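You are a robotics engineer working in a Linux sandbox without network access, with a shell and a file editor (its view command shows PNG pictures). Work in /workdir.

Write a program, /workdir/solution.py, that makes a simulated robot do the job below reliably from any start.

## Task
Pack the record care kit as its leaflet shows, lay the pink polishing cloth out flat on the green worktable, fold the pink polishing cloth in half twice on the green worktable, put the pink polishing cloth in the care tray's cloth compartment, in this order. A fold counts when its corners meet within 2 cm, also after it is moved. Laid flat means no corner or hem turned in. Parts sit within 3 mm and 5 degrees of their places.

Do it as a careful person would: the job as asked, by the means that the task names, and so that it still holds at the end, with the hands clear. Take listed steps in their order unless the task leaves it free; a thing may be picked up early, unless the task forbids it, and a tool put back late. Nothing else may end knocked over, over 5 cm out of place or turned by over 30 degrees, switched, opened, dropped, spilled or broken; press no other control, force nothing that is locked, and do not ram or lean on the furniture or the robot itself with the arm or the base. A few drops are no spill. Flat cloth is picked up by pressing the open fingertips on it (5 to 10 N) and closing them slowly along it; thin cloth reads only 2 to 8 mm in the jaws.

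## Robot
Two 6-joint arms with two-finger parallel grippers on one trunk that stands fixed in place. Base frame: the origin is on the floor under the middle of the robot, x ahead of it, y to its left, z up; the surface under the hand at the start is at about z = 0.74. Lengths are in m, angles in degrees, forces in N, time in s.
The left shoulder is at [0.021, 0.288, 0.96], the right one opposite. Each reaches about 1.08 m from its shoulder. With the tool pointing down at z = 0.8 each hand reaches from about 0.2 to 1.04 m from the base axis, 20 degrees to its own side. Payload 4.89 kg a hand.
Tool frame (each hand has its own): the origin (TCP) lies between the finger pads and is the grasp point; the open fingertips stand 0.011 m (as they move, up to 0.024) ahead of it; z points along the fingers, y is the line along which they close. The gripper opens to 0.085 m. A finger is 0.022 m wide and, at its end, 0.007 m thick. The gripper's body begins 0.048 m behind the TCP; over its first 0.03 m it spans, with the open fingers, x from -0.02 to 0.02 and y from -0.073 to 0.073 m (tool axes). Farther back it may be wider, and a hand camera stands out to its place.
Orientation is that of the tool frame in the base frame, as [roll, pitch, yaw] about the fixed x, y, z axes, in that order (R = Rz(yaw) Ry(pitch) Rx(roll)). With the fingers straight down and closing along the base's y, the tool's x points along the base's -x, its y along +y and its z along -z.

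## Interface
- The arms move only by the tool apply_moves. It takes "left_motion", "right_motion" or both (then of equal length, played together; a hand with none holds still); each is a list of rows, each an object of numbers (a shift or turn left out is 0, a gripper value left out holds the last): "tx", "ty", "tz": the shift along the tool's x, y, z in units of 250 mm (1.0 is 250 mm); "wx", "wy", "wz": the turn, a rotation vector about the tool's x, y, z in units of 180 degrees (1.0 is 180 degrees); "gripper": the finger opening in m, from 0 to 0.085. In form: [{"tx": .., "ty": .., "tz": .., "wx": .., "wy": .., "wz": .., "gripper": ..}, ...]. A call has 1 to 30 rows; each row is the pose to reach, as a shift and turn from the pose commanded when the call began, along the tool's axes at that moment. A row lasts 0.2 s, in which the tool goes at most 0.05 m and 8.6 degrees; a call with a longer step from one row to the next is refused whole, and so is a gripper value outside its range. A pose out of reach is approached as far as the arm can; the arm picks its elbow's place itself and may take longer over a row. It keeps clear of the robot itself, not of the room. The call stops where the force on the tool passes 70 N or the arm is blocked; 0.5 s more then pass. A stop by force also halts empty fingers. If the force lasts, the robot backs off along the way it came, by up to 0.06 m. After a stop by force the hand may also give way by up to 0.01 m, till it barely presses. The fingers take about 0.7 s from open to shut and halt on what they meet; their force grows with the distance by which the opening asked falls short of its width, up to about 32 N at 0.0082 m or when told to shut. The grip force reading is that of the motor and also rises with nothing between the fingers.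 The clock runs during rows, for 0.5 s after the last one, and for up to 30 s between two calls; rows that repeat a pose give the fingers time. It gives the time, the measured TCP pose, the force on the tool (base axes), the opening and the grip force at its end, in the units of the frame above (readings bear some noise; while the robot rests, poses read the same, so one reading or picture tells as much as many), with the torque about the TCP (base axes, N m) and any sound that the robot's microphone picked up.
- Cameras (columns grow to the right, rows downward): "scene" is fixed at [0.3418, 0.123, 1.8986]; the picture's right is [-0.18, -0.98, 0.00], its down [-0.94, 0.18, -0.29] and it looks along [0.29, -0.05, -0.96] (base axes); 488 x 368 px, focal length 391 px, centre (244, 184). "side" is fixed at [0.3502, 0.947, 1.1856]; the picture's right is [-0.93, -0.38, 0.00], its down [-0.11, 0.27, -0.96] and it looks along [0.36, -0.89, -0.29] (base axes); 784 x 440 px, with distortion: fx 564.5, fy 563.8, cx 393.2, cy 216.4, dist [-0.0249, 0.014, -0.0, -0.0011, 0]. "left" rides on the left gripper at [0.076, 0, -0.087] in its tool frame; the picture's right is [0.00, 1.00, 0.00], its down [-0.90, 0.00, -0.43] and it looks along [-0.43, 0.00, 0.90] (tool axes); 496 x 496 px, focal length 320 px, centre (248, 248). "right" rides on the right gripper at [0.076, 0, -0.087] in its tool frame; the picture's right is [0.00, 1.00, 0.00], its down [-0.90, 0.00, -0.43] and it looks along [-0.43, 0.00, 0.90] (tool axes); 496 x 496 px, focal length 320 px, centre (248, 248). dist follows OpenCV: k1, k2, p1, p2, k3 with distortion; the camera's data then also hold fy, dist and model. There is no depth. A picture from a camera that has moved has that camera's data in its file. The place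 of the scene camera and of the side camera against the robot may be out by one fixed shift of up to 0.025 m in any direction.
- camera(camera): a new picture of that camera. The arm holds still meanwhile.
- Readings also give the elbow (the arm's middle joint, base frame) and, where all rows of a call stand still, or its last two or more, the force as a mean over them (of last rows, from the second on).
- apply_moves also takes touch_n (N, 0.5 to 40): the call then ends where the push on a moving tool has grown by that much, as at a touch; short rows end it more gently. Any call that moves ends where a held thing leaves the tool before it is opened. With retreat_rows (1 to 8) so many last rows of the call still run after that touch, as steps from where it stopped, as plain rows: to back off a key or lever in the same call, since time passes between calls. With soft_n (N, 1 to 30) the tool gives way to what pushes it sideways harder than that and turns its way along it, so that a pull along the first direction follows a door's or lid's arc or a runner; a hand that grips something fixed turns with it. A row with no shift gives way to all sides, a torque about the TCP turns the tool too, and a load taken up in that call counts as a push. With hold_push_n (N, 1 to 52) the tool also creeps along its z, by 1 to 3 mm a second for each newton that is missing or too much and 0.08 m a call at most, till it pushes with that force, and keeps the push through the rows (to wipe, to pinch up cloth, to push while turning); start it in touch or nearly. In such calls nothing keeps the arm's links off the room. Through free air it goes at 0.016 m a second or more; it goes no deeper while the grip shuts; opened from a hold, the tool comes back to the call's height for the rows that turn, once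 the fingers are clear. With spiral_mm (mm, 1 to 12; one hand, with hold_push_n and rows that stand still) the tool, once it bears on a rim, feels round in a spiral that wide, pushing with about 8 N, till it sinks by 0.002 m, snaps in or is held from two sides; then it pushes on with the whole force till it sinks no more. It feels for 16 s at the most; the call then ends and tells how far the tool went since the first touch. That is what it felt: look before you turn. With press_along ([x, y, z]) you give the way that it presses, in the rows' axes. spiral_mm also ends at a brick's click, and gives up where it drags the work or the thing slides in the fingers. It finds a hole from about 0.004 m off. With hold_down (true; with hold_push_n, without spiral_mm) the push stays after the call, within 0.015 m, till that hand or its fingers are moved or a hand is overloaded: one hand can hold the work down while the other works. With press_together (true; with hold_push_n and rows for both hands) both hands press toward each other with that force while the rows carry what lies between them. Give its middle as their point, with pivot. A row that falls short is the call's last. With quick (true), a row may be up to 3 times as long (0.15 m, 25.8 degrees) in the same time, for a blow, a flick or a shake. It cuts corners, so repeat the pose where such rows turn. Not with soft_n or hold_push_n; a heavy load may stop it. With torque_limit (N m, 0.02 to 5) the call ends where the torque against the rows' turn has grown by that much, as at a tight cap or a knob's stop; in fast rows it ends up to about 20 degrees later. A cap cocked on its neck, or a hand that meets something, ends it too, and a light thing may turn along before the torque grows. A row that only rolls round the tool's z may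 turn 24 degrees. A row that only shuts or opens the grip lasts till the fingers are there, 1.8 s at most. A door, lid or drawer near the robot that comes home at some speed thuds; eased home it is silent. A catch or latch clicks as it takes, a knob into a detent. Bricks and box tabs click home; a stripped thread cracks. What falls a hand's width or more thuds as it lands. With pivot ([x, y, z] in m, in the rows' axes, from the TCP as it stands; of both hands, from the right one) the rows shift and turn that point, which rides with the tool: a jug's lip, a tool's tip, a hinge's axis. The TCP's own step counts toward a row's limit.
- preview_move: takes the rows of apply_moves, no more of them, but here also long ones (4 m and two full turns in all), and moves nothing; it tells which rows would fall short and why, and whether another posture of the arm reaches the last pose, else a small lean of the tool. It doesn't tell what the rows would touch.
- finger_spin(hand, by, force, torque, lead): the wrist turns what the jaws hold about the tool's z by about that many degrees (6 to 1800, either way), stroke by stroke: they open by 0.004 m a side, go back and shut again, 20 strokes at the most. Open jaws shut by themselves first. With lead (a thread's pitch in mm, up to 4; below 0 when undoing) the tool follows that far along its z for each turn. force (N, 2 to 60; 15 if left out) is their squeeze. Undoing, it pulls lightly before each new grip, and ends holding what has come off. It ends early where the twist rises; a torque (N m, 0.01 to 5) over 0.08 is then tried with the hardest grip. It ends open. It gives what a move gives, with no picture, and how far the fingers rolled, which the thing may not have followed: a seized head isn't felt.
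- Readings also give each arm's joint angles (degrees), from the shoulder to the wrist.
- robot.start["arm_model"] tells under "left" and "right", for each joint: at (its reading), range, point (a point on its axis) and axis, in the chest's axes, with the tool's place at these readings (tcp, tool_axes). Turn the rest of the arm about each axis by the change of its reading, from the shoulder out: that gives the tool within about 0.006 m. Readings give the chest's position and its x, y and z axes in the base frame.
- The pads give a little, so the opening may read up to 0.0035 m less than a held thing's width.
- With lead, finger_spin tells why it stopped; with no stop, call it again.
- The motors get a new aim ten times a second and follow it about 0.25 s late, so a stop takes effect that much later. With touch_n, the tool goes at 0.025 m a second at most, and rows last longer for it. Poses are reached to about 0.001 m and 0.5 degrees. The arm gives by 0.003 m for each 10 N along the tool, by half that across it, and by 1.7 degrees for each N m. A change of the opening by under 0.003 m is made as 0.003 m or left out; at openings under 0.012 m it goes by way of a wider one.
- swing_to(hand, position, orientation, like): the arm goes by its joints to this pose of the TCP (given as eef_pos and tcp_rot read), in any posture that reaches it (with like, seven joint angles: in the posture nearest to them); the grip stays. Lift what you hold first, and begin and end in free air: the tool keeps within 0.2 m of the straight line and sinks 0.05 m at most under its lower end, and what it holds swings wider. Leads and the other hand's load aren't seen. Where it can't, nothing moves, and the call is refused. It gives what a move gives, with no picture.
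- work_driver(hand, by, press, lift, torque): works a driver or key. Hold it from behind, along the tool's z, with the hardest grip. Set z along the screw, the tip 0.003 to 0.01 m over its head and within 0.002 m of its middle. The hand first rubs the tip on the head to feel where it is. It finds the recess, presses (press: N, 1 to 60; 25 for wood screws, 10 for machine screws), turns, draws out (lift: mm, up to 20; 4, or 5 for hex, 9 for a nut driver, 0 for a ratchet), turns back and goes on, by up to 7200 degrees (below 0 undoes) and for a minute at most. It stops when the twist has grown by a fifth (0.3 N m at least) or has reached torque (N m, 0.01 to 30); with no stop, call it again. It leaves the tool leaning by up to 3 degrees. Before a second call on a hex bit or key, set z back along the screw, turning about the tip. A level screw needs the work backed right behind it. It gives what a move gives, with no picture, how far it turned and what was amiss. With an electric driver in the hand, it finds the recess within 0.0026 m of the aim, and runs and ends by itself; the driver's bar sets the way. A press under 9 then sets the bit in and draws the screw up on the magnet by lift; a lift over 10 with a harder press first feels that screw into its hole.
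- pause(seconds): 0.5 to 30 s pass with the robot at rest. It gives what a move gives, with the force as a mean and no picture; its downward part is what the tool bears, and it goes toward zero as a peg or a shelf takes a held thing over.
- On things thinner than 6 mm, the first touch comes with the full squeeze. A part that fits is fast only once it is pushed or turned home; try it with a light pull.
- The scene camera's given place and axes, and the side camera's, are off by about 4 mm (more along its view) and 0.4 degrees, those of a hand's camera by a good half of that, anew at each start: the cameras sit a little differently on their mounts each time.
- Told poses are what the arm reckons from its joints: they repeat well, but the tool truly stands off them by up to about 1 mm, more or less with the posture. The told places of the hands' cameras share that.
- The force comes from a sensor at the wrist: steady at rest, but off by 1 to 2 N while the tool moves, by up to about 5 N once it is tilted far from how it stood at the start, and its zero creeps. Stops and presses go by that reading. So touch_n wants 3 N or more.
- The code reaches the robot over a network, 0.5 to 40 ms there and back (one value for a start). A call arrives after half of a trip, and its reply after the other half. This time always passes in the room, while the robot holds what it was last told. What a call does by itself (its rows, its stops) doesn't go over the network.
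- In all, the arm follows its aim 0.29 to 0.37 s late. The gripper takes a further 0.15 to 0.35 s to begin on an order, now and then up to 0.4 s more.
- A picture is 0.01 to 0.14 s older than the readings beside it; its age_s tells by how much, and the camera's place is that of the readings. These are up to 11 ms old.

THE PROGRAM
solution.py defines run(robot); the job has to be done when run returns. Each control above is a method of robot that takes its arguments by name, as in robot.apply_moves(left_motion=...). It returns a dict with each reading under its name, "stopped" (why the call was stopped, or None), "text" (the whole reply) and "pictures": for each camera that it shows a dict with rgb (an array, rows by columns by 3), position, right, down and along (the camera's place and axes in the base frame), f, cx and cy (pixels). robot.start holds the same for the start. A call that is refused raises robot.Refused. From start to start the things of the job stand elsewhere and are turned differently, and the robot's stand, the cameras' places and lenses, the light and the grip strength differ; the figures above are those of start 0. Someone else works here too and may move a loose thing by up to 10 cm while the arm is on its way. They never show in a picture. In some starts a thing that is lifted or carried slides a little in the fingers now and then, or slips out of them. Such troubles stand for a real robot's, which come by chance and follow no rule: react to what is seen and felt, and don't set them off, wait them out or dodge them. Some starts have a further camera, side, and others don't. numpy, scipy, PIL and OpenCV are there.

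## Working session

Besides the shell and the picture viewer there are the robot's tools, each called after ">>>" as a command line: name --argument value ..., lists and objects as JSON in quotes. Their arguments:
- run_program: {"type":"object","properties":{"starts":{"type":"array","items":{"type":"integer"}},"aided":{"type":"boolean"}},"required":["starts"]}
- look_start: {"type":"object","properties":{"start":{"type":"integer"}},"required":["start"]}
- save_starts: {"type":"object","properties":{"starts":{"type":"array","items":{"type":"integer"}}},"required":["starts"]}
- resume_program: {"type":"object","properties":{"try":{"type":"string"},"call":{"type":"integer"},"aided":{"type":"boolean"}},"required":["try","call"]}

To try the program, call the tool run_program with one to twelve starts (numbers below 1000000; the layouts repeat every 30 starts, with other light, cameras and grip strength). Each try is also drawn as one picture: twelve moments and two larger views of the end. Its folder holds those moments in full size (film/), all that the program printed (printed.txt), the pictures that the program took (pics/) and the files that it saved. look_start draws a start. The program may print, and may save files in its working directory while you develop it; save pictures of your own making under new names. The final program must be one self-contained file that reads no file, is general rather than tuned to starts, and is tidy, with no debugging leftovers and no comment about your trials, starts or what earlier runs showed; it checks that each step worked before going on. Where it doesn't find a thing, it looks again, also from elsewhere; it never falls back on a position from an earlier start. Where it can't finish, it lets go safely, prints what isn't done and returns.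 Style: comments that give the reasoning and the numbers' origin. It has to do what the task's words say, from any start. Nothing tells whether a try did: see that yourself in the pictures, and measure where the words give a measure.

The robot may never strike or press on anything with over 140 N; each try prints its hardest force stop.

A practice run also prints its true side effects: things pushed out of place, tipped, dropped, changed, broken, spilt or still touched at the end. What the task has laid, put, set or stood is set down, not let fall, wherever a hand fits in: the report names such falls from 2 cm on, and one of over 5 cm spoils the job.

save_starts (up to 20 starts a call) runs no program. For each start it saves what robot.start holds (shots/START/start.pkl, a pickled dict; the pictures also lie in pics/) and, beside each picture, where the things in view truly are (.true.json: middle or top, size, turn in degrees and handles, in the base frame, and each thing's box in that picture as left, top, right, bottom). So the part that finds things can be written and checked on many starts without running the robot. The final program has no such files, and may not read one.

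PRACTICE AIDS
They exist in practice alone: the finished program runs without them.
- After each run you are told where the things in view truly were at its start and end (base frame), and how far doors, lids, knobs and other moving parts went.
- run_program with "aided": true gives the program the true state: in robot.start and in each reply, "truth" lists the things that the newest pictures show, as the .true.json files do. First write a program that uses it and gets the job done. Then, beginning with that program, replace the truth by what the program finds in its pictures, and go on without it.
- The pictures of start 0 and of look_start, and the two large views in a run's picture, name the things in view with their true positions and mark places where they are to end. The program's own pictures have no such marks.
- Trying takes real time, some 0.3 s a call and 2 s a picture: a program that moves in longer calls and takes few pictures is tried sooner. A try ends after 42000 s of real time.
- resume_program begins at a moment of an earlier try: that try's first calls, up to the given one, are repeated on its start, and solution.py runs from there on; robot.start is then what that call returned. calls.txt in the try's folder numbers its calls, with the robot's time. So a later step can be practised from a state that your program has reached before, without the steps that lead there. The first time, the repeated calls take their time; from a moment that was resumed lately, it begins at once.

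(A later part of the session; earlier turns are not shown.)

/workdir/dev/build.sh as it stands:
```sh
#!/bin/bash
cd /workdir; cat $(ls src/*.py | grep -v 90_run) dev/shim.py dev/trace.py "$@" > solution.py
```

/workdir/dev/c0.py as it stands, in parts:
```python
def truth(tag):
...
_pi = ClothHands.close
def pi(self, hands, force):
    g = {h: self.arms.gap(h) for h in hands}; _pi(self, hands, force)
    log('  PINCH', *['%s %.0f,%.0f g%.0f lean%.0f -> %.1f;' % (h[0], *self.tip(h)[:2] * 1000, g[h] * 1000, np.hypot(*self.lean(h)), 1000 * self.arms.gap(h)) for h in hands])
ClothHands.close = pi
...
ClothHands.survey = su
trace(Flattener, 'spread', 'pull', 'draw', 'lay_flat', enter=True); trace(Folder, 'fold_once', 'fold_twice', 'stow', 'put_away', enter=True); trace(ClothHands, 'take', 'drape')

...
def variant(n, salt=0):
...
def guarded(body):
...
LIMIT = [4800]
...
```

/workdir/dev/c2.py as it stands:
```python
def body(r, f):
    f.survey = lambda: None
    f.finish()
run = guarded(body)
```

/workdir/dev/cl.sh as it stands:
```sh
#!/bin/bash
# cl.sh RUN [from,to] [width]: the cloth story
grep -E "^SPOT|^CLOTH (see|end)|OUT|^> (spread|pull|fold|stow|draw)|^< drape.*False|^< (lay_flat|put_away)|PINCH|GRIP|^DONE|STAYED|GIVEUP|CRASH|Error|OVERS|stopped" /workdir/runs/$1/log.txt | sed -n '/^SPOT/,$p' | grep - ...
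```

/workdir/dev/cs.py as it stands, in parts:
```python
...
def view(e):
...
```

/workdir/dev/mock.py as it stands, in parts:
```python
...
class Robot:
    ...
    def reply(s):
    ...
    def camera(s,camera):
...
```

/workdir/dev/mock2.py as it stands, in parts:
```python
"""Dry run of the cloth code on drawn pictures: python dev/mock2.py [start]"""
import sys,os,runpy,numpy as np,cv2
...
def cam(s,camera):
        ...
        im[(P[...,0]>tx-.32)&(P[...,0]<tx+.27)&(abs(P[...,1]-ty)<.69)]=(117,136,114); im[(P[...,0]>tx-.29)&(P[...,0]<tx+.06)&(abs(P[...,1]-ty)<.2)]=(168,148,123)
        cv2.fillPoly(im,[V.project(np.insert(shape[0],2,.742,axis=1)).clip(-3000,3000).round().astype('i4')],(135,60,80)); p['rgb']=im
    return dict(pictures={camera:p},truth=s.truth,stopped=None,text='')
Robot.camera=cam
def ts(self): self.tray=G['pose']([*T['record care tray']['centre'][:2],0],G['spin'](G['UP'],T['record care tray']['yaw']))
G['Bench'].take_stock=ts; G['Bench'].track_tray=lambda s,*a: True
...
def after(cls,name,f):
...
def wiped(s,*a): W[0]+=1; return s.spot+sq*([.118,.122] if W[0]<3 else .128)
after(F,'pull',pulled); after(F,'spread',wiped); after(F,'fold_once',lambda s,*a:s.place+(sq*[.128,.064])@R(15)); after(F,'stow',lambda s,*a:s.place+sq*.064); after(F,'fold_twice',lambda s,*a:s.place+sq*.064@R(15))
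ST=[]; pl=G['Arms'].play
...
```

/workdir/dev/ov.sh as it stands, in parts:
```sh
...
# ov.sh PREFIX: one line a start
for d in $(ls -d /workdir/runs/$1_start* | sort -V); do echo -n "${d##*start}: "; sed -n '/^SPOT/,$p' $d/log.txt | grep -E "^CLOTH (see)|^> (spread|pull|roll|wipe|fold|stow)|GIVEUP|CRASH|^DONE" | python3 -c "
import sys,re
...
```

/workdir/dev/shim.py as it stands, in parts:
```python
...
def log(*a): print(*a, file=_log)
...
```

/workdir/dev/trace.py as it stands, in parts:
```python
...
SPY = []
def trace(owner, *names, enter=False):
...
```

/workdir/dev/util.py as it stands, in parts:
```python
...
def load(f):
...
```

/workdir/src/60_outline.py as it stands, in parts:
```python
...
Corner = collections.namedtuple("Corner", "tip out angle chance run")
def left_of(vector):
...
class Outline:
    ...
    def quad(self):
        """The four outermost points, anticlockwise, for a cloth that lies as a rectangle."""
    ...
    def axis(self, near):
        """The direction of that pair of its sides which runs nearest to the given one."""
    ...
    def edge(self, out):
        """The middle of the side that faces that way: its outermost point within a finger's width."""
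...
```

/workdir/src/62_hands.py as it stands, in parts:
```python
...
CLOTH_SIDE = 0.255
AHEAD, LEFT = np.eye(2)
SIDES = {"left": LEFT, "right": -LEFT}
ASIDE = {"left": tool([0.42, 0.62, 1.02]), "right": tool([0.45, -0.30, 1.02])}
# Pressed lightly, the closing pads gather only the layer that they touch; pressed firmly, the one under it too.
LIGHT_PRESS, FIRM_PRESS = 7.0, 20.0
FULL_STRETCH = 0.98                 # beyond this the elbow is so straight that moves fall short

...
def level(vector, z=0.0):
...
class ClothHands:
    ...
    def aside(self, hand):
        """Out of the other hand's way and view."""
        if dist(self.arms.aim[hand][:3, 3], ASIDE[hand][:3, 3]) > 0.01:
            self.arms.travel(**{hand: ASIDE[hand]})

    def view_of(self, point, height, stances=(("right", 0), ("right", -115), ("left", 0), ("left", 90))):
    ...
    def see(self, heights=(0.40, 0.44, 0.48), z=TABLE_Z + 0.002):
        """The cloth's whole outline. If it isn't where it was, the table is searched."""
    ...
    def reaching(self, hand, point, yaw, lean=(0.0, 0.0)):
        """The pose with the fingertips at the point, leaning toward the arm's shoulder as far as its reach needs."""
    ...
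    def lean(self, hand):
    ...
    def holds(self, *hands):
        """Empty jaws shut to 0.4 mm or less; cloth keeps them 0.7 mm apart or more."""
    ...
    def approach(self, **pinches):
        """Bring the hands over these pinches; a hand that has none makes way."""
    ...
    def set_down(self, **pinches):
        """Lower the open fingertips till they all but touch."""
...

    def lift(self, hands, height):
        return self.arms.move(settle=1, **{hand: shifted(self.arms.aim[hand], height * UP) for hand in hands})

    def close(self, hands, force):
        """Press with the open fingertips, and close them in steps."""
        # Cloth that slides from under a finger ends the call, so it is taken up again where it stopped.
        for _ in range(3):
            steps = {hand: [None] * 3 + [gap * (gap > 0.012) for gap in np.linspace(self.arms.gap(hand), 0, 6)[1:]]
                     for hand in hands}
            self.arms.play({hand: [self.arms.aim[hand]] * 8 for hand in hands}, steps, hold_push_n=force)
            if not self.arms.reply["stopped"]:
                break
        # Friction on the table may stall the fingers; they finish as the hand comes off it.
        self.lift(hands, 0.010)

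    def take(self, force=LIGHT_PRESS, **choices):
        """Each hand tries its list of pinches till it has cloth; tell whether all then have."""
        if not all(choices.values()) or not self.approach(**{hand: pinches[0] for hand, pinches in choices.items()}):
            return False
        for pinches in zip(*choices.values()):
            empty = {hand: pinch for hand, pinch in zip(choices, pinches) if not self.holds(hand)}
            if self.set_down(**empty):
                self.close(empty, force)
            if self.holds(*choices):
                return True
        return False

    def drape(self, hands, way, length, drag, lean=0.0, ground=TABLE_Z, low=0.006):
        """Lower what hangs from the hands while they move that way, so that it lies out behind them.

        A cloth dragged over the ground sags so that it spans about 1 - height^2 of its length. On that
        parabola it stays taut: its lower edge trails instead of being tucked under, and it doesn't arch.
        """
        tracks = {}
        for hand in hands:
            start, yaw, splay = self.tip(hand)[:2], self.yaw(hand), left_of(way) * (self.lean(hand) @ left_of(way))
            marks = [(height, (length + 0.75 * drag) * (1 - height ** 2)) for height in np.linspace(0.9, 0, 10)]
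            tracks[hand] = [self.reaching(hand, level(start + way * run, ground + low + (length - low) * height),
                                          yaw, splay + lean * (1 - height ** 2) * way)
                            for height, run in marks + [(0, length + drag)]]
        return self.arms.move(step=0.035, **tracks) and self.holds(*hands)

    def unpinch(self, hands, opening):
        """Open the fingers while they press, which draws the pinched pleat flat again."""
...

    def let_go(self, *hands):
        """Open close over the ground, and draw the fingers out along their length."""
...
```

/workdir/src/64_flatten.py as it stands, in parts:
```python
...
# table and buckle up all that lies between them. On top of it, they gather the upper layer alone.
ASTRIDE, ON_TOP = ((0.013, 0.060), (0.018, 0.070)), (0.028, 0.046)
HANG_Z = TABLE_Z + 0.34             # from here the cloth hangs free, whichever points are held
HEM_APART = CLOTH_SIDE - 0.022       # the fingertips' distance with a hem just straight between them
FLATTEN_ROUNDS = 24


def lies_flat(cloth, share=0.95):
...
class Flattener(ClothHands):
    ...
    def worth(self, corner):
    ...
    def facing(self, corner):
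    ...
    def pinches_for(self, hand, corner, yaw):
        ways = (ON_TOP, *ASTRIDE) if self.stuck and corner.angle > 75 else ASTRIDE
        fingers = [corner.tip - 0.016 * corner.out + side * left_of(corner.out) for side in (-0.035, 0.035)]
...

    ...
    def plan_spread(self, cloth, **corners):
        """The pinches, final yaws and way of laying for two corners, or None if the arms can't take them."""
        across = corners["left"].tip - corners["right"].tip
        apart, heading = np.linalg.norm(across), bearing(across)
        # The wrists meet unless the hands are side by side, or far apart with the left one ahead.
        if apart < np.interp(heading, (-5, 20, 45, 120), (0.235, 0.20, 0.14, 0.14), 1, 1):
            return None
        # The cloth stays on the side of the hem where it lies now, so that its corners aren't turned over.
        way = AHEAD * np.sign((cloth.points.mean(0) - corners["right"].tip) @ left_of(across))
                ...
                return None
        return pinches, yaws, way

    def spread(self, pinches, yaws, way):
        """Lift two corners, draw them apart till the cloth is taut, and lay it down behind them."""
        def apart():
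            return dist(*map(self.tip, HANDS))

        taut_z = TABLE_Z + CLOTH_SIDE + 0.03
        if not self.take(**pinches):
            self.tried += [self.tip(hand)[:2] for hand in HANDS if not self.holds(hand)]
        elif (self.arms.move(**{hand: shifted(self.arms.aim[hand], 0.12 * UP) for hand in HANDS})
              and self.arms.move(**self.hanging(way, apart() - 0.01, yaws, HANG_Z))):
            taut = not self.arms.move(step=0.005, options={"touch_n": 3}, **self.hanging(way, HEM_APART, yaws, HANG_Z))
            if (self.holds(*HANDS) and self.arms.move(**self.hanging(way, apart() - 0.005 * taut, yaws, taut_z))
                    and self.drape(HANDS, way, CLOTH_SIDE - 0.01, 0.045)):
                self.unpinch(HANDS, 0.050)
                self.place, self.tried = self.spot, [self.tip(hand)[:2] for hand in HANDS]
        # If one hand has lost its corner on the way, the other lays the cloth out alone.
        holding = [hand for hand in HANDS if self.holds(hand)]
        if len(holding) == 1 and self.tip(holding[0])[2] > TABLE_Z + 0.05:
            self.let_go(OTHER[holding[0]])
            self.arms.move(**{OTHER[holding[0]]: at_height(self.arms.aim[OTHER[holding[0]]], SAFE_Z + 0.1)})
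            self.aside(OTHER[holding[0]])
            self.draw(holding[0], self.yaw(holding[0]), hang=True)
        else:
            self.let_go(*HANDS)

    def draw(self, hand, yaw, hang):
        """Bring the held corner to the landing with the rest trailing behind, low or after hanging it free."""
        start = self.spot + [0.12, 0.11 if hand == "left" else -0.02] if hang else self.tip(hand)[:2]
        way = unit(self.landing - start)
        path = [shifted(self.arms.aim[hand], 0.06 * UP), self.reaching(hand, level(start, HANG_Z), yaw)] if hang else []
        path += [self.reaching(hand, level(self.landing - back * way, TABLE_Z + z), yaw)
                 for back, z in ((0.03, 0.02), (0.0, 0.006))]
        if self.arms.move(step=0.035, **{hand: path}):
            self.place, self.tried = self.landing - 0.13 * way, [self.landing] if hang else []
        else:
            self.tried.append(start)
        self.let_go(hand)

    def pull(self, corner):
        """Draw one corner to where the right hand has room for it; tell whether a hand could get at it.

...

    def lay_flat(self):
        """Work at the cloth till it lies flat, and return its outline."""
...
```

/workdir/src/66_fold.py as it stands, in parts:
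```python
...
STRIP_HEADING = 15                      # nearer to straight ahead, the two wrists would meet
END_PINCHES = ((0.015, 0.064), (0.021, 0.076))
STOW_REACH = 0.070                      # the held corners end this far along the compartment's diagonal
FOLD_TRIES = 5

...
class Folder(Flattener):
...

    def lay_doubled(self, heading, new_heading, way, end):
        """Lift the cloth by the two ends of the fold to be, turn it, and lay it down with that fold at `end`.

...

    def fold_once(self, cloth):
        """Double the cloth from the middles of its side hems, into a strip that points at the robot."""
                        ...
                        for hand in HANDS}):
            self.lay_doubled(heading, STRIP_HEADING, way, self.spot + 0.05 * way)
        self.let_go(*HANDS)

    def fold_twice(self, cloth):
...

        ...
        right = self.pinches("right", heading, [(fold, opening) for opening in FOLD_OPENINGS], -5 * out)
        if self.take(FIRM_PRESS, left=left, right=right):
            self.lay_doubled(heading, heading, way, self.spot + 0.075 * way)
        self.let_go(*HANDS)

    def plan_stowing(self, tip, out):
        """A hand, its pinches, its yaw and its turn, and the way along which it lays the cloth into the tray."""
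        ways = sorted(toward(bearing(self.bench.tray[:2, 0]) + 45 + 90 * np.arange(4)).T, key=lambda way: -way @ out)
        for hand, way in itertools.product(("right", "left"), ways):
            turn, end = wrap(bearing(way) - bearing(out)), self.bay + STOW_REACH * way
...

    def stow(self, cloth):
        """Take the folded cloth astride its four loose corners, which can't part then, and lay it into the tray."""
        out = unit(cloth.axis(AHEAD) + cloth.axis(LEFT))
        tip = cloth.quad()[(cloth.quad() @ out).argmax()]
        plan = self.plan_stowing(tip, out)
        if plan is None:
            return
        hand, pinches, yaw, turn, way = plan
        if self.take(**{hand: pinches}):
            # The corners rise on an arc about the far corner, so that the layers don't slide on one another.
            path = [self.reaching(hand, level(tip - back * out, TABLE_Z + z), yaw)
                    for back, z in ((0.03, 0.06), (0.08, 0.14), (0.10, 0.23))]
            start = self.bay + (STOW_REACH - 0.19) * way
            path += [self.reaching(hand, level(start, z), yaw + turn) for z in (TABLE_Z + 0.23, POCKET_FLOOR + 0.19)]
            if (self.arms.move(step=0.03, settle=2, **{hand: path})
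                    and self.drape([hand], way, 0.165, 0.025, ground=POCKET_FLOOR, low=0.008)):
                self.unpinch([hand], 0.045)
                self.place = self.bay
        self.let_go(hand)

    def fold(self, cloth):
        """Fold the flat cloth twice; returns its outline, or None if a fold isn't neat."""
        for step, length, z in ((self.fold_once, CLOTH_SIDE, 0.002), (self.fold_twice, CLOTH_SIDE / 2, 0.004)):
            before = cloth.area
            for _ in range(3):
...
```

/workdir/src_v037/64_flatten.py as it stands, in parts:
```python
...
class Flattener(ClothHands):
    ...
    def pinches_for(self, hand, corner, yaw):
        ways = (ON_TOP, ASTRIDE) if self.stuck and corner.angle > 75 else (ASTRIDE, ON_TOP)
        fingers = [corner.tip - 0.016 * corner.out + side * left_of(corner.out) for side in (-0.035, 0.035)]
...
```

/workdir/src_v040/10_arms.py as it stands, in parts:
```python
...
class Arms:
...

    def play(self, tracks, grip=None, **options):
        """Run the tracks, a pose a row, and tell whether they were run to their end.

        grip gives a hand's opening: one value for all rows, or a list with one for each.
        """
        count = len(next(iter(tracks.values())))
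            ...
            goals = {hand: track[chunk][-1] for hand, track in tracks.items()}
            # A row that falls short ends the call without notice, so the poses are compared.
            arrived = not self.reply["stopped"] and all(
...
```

```bash
cd /workdir; cp -r src src_v046; python - <<'E'
import re
def sub(path, old, new):
    s=open(path).read(); assert s.count(old)==1,(path,old[:50],s.count(old)); open(path,'w').write(s.replace(old,new))
A='src/10_arms.py'
sub(A,'''    def play(self, tracks, grip=None, **options):
        """Run the tracks, a pose a row, and tell whether they were run to their end.

        grip gives a hand's opening: one value for all rows, or a list with one for each.
        """''','''    def play(self, tracks, grip=None, sprung=False, **options):
        """Run the tracks, a pose a row, and tell whether they were run to their end.

        grip gives a hand's opening: one value for all rows, or a list with one for each.
        With sprung the hands are meant to bear on something, and stay short of their poses.
        """''')
sub(A,'''            # A row that falls short ends''','''            if sprung and not self.reply["stopped"]:
                self.aim.update(goals)
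                continue
            # A row that falls short ends''')
H='src/62_hands.py'
sub(H,'LIGHT_PRESS, FIRM_PRESS = 7.0, 20.0\n','LIGHT_PRESS, FIRM_PRESS = 7.0, 18.0\nGIVE = 0.00038                      # per newton: the arm\'s 0.3 mm, and a little for pads and cloth\n')
sub(H,'''        """Out of the other hand's way and view."""
        if dist(self.arms.aim[hand][:3, 3], ASIDE[hand][:3, 3]) > 0.01:
            self.arms.travel(**{hand: ASIDE[hand]})
''','''        """Out of the other hand's way and view. If that one bars the way, it goes first."""
        for mover in (hand, OTHER[hand], hand):
            if dist(self.arms.aim[hand][:3, 3], ASIDE[hand][:3, 3]) > 0.05:
                self.arms.travel(**{mover: ASIDE[mover]})
''')
s=open(H).read(); a=s.index('    def lift(self, hands, height):'); b=s.index('    def unpinch(')
s=s[:a]+'''    def lift(self, hands, height):
        return self.arms.move(settle=1, **{hand: shifted(self.arms.pose(hand), height * UP) for hand in hands})

    def press(self, hands, force):
        """Bear down steadily, by aiming as much lower as the arm gives. hold_push_n hunts at such forces."""
        for _ in range(3):
            missing = {hand: force - self.arms.force(hand)[2] for hand in hands}
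            if max(map(abs, missing.values())) > 2.0:
                self.arms.play({hand: [shifted(self.arms.aim[hand], -GIVE * missing[hand] * UP)] * 3
                                for hand in hands}, sprung=True)

    def close(self, hands, firmly):
        """Press with the open fingertips, and close them in steps."""
        # Cloth that slides from under a finger ends the call, so it is taken up again where it stopped.
        for _ in range(3):
            if firmly:
                self.press(hands, FIRM_PRESS)
            steps = {hand: [None] * 3 + [gap * (gap > 0.012) for gap in np.linspace(self.arms.gap(hand), 0, 6)[1:]]
                     for hand in hands}
            self.arms.play({hand: [self.arms.aim[hand]] * 8 for hand in hands}, steps,
                           **{"sprung": True} if firmly else {"hold_push_n": LIGHT_PRESS})
            if not self.arms.reply["stopped"]:
                break
        # Friction on the table may stall the fingers; they finish as the hand comes off it.
        self.lift(hands, 0.010)

    def take(self, firmly=False, **choices):
        """Each hand tries its list of pinches till it has cloth; tell whether all then have."""
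        if not all(choices.values()) or not self.approach(**{hand: pinches[0] for hand, pinches in choices.items()}):
            return False
        for pinches in zip(*choices.values()):
            empty = {hand: pinch for hand, pinch in zip(choices, pinches) if not self.holds(hand)}
            if self.set_down(**empty):
                self.close(empty, firmly)
            if self.holds(*choices):
                return True
        return False

    def drape(self, hands, way, length, drag, lean=0.0, ground=TABLE_Z, low=0.006):
        """Lower what hangs from the hands while they move that way, so that it lies out behind them.

        A cloth dragged over the ground sags so that it spans about 1 - height^2 of its length. On that
        parabola it stays taut: its lower edge trails instead of being tucked under, and it doesn't arch.
        """
        tracks = {}
        for hand in hands:
            start, yaw, splay = self.tip(hand)[:2], self.yaw(hand), left_of(way) * (self.lean(hand) @ left_of(way))
            marks = [(height, (length + drag - 0.012) * (1 - height ** 2)) for height in np.linspace(1, 0, 11)]
            tracks[hand] = [self.reaching(hand, level(start + way * run, ground + low + (length - low) * height),
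                                          yaw, splay + lean * way)
                            for height, run in marks + [(0, length + drag)]]
        return self.arms.move(step=0.035, **tracks) and self.holds(*hands)

'''+s[b:]
open(H,'w').write(s)
F='src/64_flatten.py'
sub(F,'ASTRIDE, ON_TOP = ((0.013, 0.060), (0.018, 0.070)), (0.028, 0.046)','ASTRIDE, ON_TOP = (0.013, 0.060), (0.028, 0.046)')
sub(F,"ways = (ON_TOP, *ASTRIDE) if self.stuck and corner.angle > 75 else ASTRIDE","ways = (ON_TOP, ASTRIDE) if self.stuck and corner.angle > 75 else (ASTRIDE, ON_TOP)")
sub(F,'''        # The wrists meet unless the hands are side by side, or far apart with the left one ahead.
        if apart < np.interp(heading, (-5, 20, 45, 120), (0.235, 0.20, 0.14, 0.14), 1, 1):
            return None
''','''        # The wrists meet unless the right hand is well beside the left arm, or far behind the left hand.
        beside = heading - bearing(corners["left"].tip - self.arms.axis["left"])
        if heading > 120 or apart < np.interp(beside, (25, 40, 65), (0.235, 0.20, 0.14), left=1):
            return None
''')
s=open(F).read(); a=s.index('    def spread('); b=s.index('    def draw(')
s=s[:a]+'''    def spread(self, pinches, yaws, way):
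        """Lift two corners, draw them apart till the cloth is taut, and lay it down; tell whether that went well."""
        def apart():
            return dist(*map(self.tip, HANDS))

        taut_z, laid = TABLE_Z + CLOTH_SIDE + 0.03, False
        if not self.take(**pinches):
            self.tried += [pinches[hand][0].frame[:2, 3] for hand in HANDS if not self.holds(hand)]
        elif self.lift(HANDS, 0.12) and self.arms.move(**self.hanging(way, apart() - 0.01, yaws, HANG_Z)):
            taut = not self.arms.move(step=0.005, options={"touch_n": 3}, **self.hanging(way, HEM_APART, yaws, HANG_Z))
            laid = (self.holds(*HANDS) and self.arms.move(**self.hanging(way, apart() - 0.005 * taut, yaws, taut_z))
                    and self.drape(HANDS, way, CLOTH_SIDE - 0.01, 0.045))
        if laid:
            self.unpinch(HANDS, 0.050)
            self.place, self.tried = self.spot, [self.tip(hand)[:2] for hand in HANDS]
        # If one hand has lost its corner on the way, the other lays the cloth out alone.
        holding = [hand for hand in HANDS if self.holds(hand)]
        if len(holding) == 1 and self.tip(holding[0])[2] > TABLE_Z + 0.05:
            self.let_go(OTHER[holding[0]])
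            self.arms.move(**{OTHER[holding[0]]: at_height(self.arms.aim[OTHER[holding[0]]], SAFE_Z + 0.1)})
            self.aside(OTHER[holding[0]])
            self.draw(holding[0], self.yaw(holding[0]), hang=True)
        else:
            self.let_go(*HANDS)
        return laid

    def smooth(self, cloth, way):
        """Drag the cloth on under the open fingertips, by the middle of the hem that faces that way.

        A hem sags between the hands that hold its ends, and that leaves a ridge behind it.
        """
        out = cloth.axis(way)
        hem = cloth.edge(out) - 0.005 * out
        for hand in sorted(HANDS, key=lambda hand: abs(dist(hem, self.arms.axis[hand]) - 0.65)):
            ends = self.pinches(hand, wrap(bearing(out), 180), [(hem, WIDE_OPEN), (hem + 0.035 * out, WIDE_OPEN)])
            if ends and self.approach(**{hand: ends[0]}) and self.set_down(**{hand: ends[0]}):
                self.press([hand], LIGHT_PRESS)
                self.arms.move(step=0.007, options={"sprung": True},
                               **{hand: shifted(self.arms.aim[hand], level(0.035 * out))})
                self.lift([hand], 0.03)
                return

'''+s[b:]
a=s.index('    def lay_flat(')
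s=s[:a]+'''    def choose_spread(self, cloth, pulled):
        """The plan for the best pair of corners that the arms can take. After a pull any fair pair will do."""
        pairs = self.pairs(cloth, cloth.corners())
        plans = (self.plan_spread(cloth, left=left, right=right) for worth, a, b in pairs
                 if worth >= (0.15 if pulled else 0.4) * pairs[0][0] for left, right in ((a, b), (b, a)))
        return next(filter(None, plans), None)

    def pull_best(self, cloth):
        """Pull the most promising corner that a hand can get at, or else the middle of a side."""
        corners = sorted(cloth.corners(), key=lambda corner: -self.worth(corner) * (1.3 + self.facing(corner)))
        blunt = [Corner(cloth.edge(out), out, 180, 0.0, 0.0) for out in (-AHEAD, LEFT, -LEFT, AHEAD)]
        if not any(map(self.pull, corners + blunt)):
            raise GiveUp("no hand gets at the cloth")

    def lay_flat(self):
        """Work at the cloth till it lies flat, and return its outline."""
        share, pulled, misses, laid_toward = 0.0, False, 0, None
        for round_number in range(FLATTEN_ROUNDS):
            cloth = self.see()
            # Much handling leaves creases that don't lie down again, so a little more is allowed for them.
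            if lies_flat(cloth, 0.95 if round_number < 12 else 0.935):
                return cloth
            before, share = share, cloth.area / CLOTH_SIDE ** 2
            self.stuck = not self.stuck and share < 1.1 * before < 0.7
            if laid_toward is not None and share > 0.82:
                self.smooth(cloth, laid_toward)
                laid_toward = None
                continue
            # A heap hides its hems, so it is drawn out first; so is a cloth that twice wouldn't be spread.
            plan = self.choose_spread(cloth, pulled) if misses < 2 and (pulled or share > 0.45) else None
            pulled, laid_toward = plan is None, None
            if pulled:
                self.pull_best(cloth)
            elif self.spread(*plan):
                laid_toward = plan.way
            misses = 0 if pulled or laid_toward is not None else misses + 1
        raise GiveUp("the cloth could not be laid flat")


'''
s=s.replace("FLATTEN_ROUNDS = 24\n","FLATTEN_ROUNDS = 36\n\n# For each hand its pinches and its final yaw, and the way in which the hands move as they lay the cloth down.\nSpread = collections.namedtuple(\"Spread\", \"pinches yaws way\")\n")
s=s.replace("        return pinches, yaws, way\n","        return Spread(pinches, yaws, way)\n").replace('"""The pinches, final yaws and way of laying for two corners, or None if the arms can\'t take them."""','"""How to spread the cloth by these two corners, or None if the arms can\'t take them."""')
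open(F,'w').write(s)
D='src/66_fold.py'
s=open(D).read(); a=s.index('    def lay_doubled('); b=s.index('    def fold_once(')
s=s[:a]+'''    def lay_doubled(self, heading, new_heading, way, end, drag):
        """Lift the cloth by the two ends of the fold to be, turn it, and lay it down with that fold at `end`.

        Its halves hang alike, so their corners meet without being aimed at. They flare by some 25 mm, which
        the lean and the drag take out of the half that comes to lie underneath.
        """
        tips = np.array([self.tip(hand)[:2] for hand in HANDS])
        middle, start, tracks = tips.mean(0), end - (HALF_HANG + drag) * way, {}
        for hand, side in SIDES.items():
            tracks[hand] = []
            for share in np.linspace(0, 1, 6):
                turn = share * (new_heading - heading)
                point = middle + share * (start - middle) + side[1] * dist(*tips) / 2 * toward(heading + turn)
                tracks[hand].append(self.reaching(hand, level(point, TABLE_Z + HALF_HANG + 0.022),
                                                  self.yaw(hand) + turn, self.lean(hand) + share * LEAD * way))
        self.place = end - 0.06 * way
        if self.arms.move(step=0.03, settle=2, **tracks):
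            self.drape(HANDS, way, HALF_HANG, drag, LEAD)

'''+s[b:]
s=s.replace("self.spot + 0.05 * way)","self.spot + 0.05 * way, drag=0.075)").replace("self.spot + 0.075 * way)","self.spot + 0.075 * way, drag=0.125)").replace("self.take(FIRM_PRESS, left","self.take(firmly=True, left")
s=s.replace("END_PINCHES =","HALF_HANG = 0.113                       # how far half the cloth hangs below the fingertips, less the pleat\nLEAD = 30                               # the hands' lean into the way they go as they lay a fold down\nEND_PINCHES =")
s=s.replace("STOW_REACH = 0.070                      # the held corners end this far along the compartment's diagonal\n","STOW_REACH = 0.070                      # the held corner ends this far along the compartment's diagonal\nSTOW_DRAG = 0.085\n")
s=s.replace('''        ways = sorted(toward(bearing(self.bench.tray[:2, 0]) + 45 + 90 * np.arange(4)).T, key=lambda way: -way @ out)
''','''        # The cloth comes in over one of the tray's outer corners, where it brushes no part.
        ways = sorted(toward(bearing(self.bench.tray[:2, 0]) + np.array([-45, 45])).T, key=lambda way: -way @ out)
''')
a=s.index('    def stow('); b=s.index('    def fold(')
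s=s[:a]+'''    def stow(self, cloth):
        """Take the folded cloth by the corner where both folds meet, and trail it into the tray.

        All four layers are joined there, so none can stay behind, and the loose corners come to lie flat.
        """
        out = -unit(cloth.axis(AHEAD) + cloth.axis(LEFT))
        tip = cloth.quad()[(cloth.quad() @ out).argmax()]
        plan = self.plan_stowing(tip, out)
        if plan is None:
            return
        hand, pinches, yaw, turn, way = plan
        if self.take(**{hand: pinches}):
            # It hangs 0.165 m below the fingertips, and is carried high enough to pass the tall bottle.
            start = self.bay + (STOW_REACH - 0.165 - STOW_DRAG) * way
            path = [self.reaching(hand, level(tip - 0.04 * out, TABLE_Z + 0.29), yaw),
                    self.reaching(hand, level(start, TABLE_Z + 0.29), yaw + turn),
                    self.reaching(hand, level(start, POCKET_FLOOR + 0.18), yaw + turn)]
            if (self.arms.move(step=0.03, settle=2, **{hand: path})
                    and self.drape([hand], way, 0.165, STOW_DRAG, ground=POCKET_FLOOR, low=0.008)):
                self.unpinch([hand], 0.045)
                self.place = self.bay
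        self.let_go(hand)

'''+s[b:]
open(D,'w').write(s)
E
python - <<'E'
import json,glob
for n in (12,28,0,23,17):
    T={t['name']:t for f in glob.glob(f'/workdir/shots/{n}/pics/*.true.json') for t in (lambda j:j if isinstance(j,list) else j['things'])(json.load(open(f)))}
    print(n,[(k,v.get('centre') or v.get('top'),v.get('size')) for k,v in T.items() if 'shirt' in k or 'shelf' in k or 'leaflet' in k or 'board' in k])
E
```

```text
12 [('beige work board', [0.455, -0.15, 0.744], [0.44, 0.35, 0.009])]
28 [('beige work board', [0.556, -0.146, 0.744], [0.44, 0.35, 0.009]), ('care kit leaflet', [1.045, 0.289, 0.975], [0.42, 0.193, 0.265])]
0 [('beige work board', [0.605, -0.2, 0.744], [0.44, 0.35, 0.009])]
23 [('beige work board', [0.505, -0.3, 0.744], [0.44, 0.35, 0.009])]
17 [('beige work board', [0.455, -0.25, 0.744], [0.44, 0.35, 0.009]), ('care kit leaflet', [0.949, 0.22, 0.975], [0.42, 0.193, 0.265])]
```

```bash
cd /workdir; python - <<'E'
import cv2,glob,numpy as np
ims=[cv2.imread(glob.glob(f'shots/{n}/pics/*scene.png')[0]) for n in (12,28)]
cv2.imwrite('/tmp/m.png',cv2.resize(np.hstack(ims),None,fx=1.2,fy=1.2))
E
```

```text
(no output)
```

View /tmp/m.png

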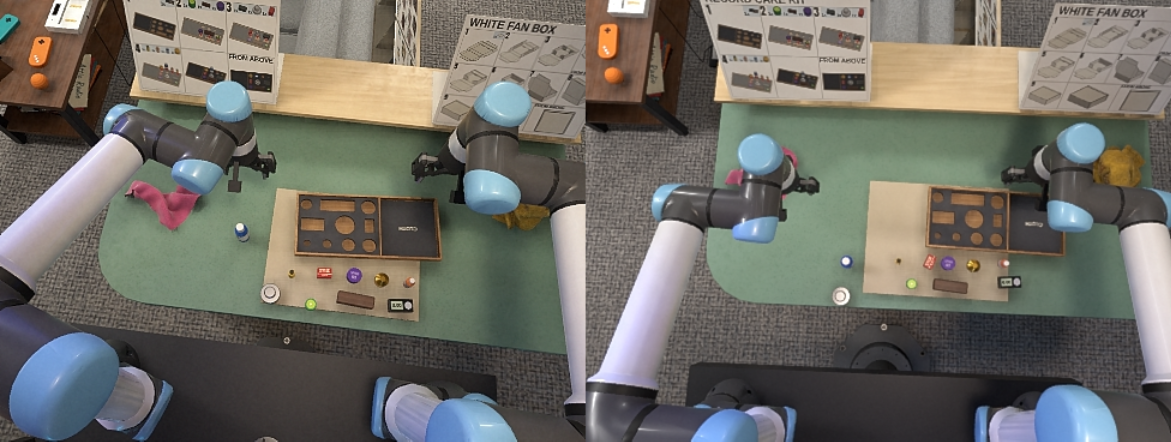

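```bash
cd /workdir; python - <<'E'
s=open('dev/c0.py').read()
s=s.replace("""def pi(self, hands, force):
    g = {h: self.arms.gap(h) for h in hands}; _pi(self, hands, force)
""","""def pi(self, hands, firmly):
    g = {h: self.arms.gap(h) for h in hands}; _pi(self, hands, firmly)
    if firmly and self.holds(*HANDS):
        SPY[0].camera('left'); truth('taken'); self.lift(HANDS, 0.02); SPY[0].camera('left')
""").replace("trace(Flattener, 'spread',","trace(Flattener, 'smooth', 'spread',")
open('dev/c0.py','w').write(s)
s=open('dev/mock2.py').read()
s=s.replace("after(F,'pull',pulled);","after(F,'pull',pulled); after(F,'smooth',wiped);").replace("W[0]<3","W[0]<4")
open('dev/mock2.py','w').write(s)
for f in ('ov.sh','cl.sh'):
    s=open('dev/'+f).read().replace('(spread|pull|','(smooth|spread|pull|'); open('dev/'+f,'w').write(s)
E
dev/build.sh dev/c0.py dev/c2.py; python dev/mock2.py 0; grep -E "^> |^< (take|drape|put)|GIVE|CRASH|DONE|OVERS|Error" /tmp/mock/log.txt | cut -c1-120 | head -40
```

```text
0 sim time 721 max stretch 0.98
> lay_flat 
> pull ([0.701 0.235],[-0.992 -0.126],90.61,0.8625,0)
< take  -> True
> draw left,33.3,False
> spread {left,right},{left,right},[-1. -0.]
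< take  -> True
< drape (left,right),[-1. -0.],0.245,0.045 -> True
> smooth [-1. -0.]
> spread {left,right},{left,right},[1. 0.]
< take  -> True
< drape (left,right),[1. 0.],0.245,0.045 -> True
> smooth [1. 0.]
> fold_once 
< take  -> True
< drape (left,right),[ 0.259 -0.966],0.113,0.075,30 -> True
> fold_twice 
< take  -> True
< drape (left,right),[-0.966 -0.259],0.113,0.125,30 -> True
> put_away 
> stow 
< take  -> True
< drape (right),[-0.707 -0.707],0.165,0.085 -> True
< put_away  -> False
> lay_flat 
> pull ([ 0.613 -0.014],[-0.697  0.717],88.4,0.8743,0.381)
> pull ([ 0.613 -0.142],[-0.697 -0.717],88.39,0.8744,0.001)
> pull ([ 0.741 -0.015],[0.721 0.693],92.17,0.8553,0.254)
> pull ([ 0.741 -0.141],[ 0.72  -0.694],92.17,0.8553,0.128)
> pull ([ 0.613 -0.078],[-1. -0.],180,0,0)
< take  -> True
> draw left,45,True
> spread {left,right},{left,right},[1. 0.]
< take  -> True
< drape (left,right),[1. 0.],0.245,0.045 -> True
> fold_once 
< take  -> True
< drape (left,right),[ 0.259 -0.966],0.113,0.075,30 -> True
> fold_twice 
< take  -> True
< drape (left,right),[-0.966 -0.258],0.113,0.125,30 -> True
```

```bash
cd /workdir; sed -i 's/np.insert(shape\[0\],2,.742,axis=1)/np.insert(shape[0],2,.759 if shape[0][:,1].mean()<ty+.2 else .742,axis=1)/; s/^def ts(self): self.tray=/def ts(self): self.packed=list(G["KIT"]); self.tray=/' dev/mock2.py; for n in $(seq 0 29); do python dev/mock2.py $n | tr '\n' ' '; grep -E "^< (drape \((right|left)\)|put)|GIVE|CRASH|DONE|OVERS|Error" /tmp/mock/log.txt | cut -c1-50 | head -4 | tr '\n' '|'; echo; done
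```

```text
0 sim time 190 max stretch 0.98 < drape (right),[-0.707 -0.707],0.165,0.085 -> Tru|< put_away  -> True|DONE|
1 sim time 191 max stretch 0.979 < drape (right),[-0.707 -0.707],0.165,0.085 -> Tru|< put_away  -> True|DONE|
2 sim time 192 max stretch 0.974 < drape (right),[-0.707 -0.707],0.165,0.085 -> Tru|< put_away  -> True|DONE|
3 sim time 191 max stretch 0.968 < drape (right),[-0.707 -0.707],0.165,0.085 -> Tru|< put_away  -> True|DONE|
4 sim time 190 max stretch 0.97 < drape (right),[-0.707 -0.707],0.165,0.085 -> Tru|< put_away  -> True|DONE|
5 sim time 191 max stretch 0.969 < drape (right),[-0.707 -0.707],0.165,0.085 -> Tru|< put_away  -> True|DONE|
6 sim time 190 max stretch 0.971 < drape (right),[-0.707 -0.707],0.165,0.085 -> Tru|< put_away  -> True|DONE|
7 sim time 192 max stretch 0.97 < drape (right),[-0.707 -0.707],0.165,0.085 -> Tru|< put_away  -> True|DONE|
8 sim time 190 max stretch 0.98 < drape (right),[-0.707 -0.707],0.165,0.085 -> Tru|< put_away  -> True|DONE|
9 sim time 188 max stretch 0.968 < drape (right),[-0.707 -0.707],0.165,0.085 -> Tru|< put_away  -> True|DONE|
10 sim time 189 max stretch 0.968 < drape (right),[-0.707 -0.707],0.165,0.085 -> Tru|< put_away  -> True|DONE|
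11 sim time 193 max stretch 0.975 < drape (right),[-0.707 -0.707],0.165,0.085 -> Tru|< put_away  -> True|DONE|
12 sim time 195 max stretch 0.965 < drape (right),[-0.766  0.643],0.165,0.085 -> Tru|< put_away  -> True|DONE|
13 sim time 188 max stretch 0.968 < drape (right),[-0.707 -0.707],0.165,0.085 -> Tru|< put_away  -> True|DONE|
14 sim time 190 max stretch 0.98 < drape (right),[-0.707 -0.707],0.165,0.085 -> Tru|< put_away  -> True|DONE|
15 sim time 188 max stretch 0.968 < drape (right),[-0.695 -0.719],0.165,0.085 -> Tru|< put_away  -> True|DONE|
16 sim time 193 max stretch 0.968 < drape (right),[-0.707 -0.707],0.165,0.085 -> Tru|< put_away  -> True|DONE|
17 sim time 187 max stretch 0.973 < drape (right),[-0.707 -0.707],0.165,0.085 -> Tru|< put_away  -> True|DONE|
18 sim time 190 max stretch 0.98 < drape (right),[-0.707 -0.707],0.165,0.085 -> Tru|< put_away  -> True|DONE|
19 sim time 191 max stretch 0.97 < drape (right),[-0.719 -0.695],0.165,0.085 -> Tru|< put_away  -> True|DONE|
20 sim time 192 max stretch 0.967 < drape (right),[-0.719 -0.695],0.165,0.085 -> Tru|< put_away  -> True|DONE|
21 sim time 191 max stretch 0.968 < drape (right),[-0.707 -0.707],0.165,0.085 -> Tru|< put_away  -> True|DONE|
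22 sim time 191 max stretch 0.979 < drape (right),[-0.707 -0.707],0.165,0.085 -> Tru|< put_away  -> True|DONE|
23 sim time 182 max stretch 0.968 < drape (right),[-0.707 -0.707],0.165,0.085 -> Tru|< put_away  -> True|DONE|
24 sim time 188 max stretch 0.968 < drape (right),[-0.707 -0.707],0.165,0.085 -> Tru|< put_away  -> True|DONE|
25 sim time 191 max stretch 0.98 < drape (right),[-0.707 -0.707],0.165,0.085 -> Tru|< put_away  -> True|DONE|
26 sim time 188 max stretch 0.968 < drape (right),[-0.707 -0.707],0.165,0.085 -> Tru|< put_away  -> True|DONE|
27 sim time 190 max stretch 0.979 < drape (right),[-0.707 -0.707],0.165,0.085 -> Tru|< put_away  -> True|DONE|
28 sim time 196 max stretch 0.968 < drape (right),[-0.682  0.731],0.165,0.085 -> Tru|< put_away  -> True|DONE|
29 sim time 183 max stretch 0.968 < drape (right),[-0.707 -0.707],0.165,0.085 -> Tru|< put_away  -> True|DONE|
```

```bash
cd /workdir; cat > dev/c3.py <<'E'
LIMIT[0] = 2700
def body(r, f):
    global STOW_DRAG, END_PINCHES
    v = variant(4)
    STOW_DRAG = (0.085, 0.030)[v % 2]
    END_PINCHES = (((0.015, 0.064), (0.024, 0.056)), ((0.024, 0.056), (0.015, 0.064)))[v // 2]
    log('VAR', STOW_DRAG, END_PINCHES[0])
    cloth = f.fold(f.lay_flat())
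    if not cloth: raise GiveUp('fold')
    if not f.put_away(cloth): raise GiveUp('stow')
run = guarded(body)
E
dev/build.sh dev/c0.py dev/c3.py; python dev/mock2.py 4; tail -3 /tmp/mock/log.txt | cut -c1-100
```

```text
4 sim time 190 max stretch 0.97
DONE
 [144] pic v028 scene 
CLOTH end 619,539,13 625,436,1 741,332,1 545,400,1 open 0.36 top 64 d 104 156 207 158 x 241 88
```

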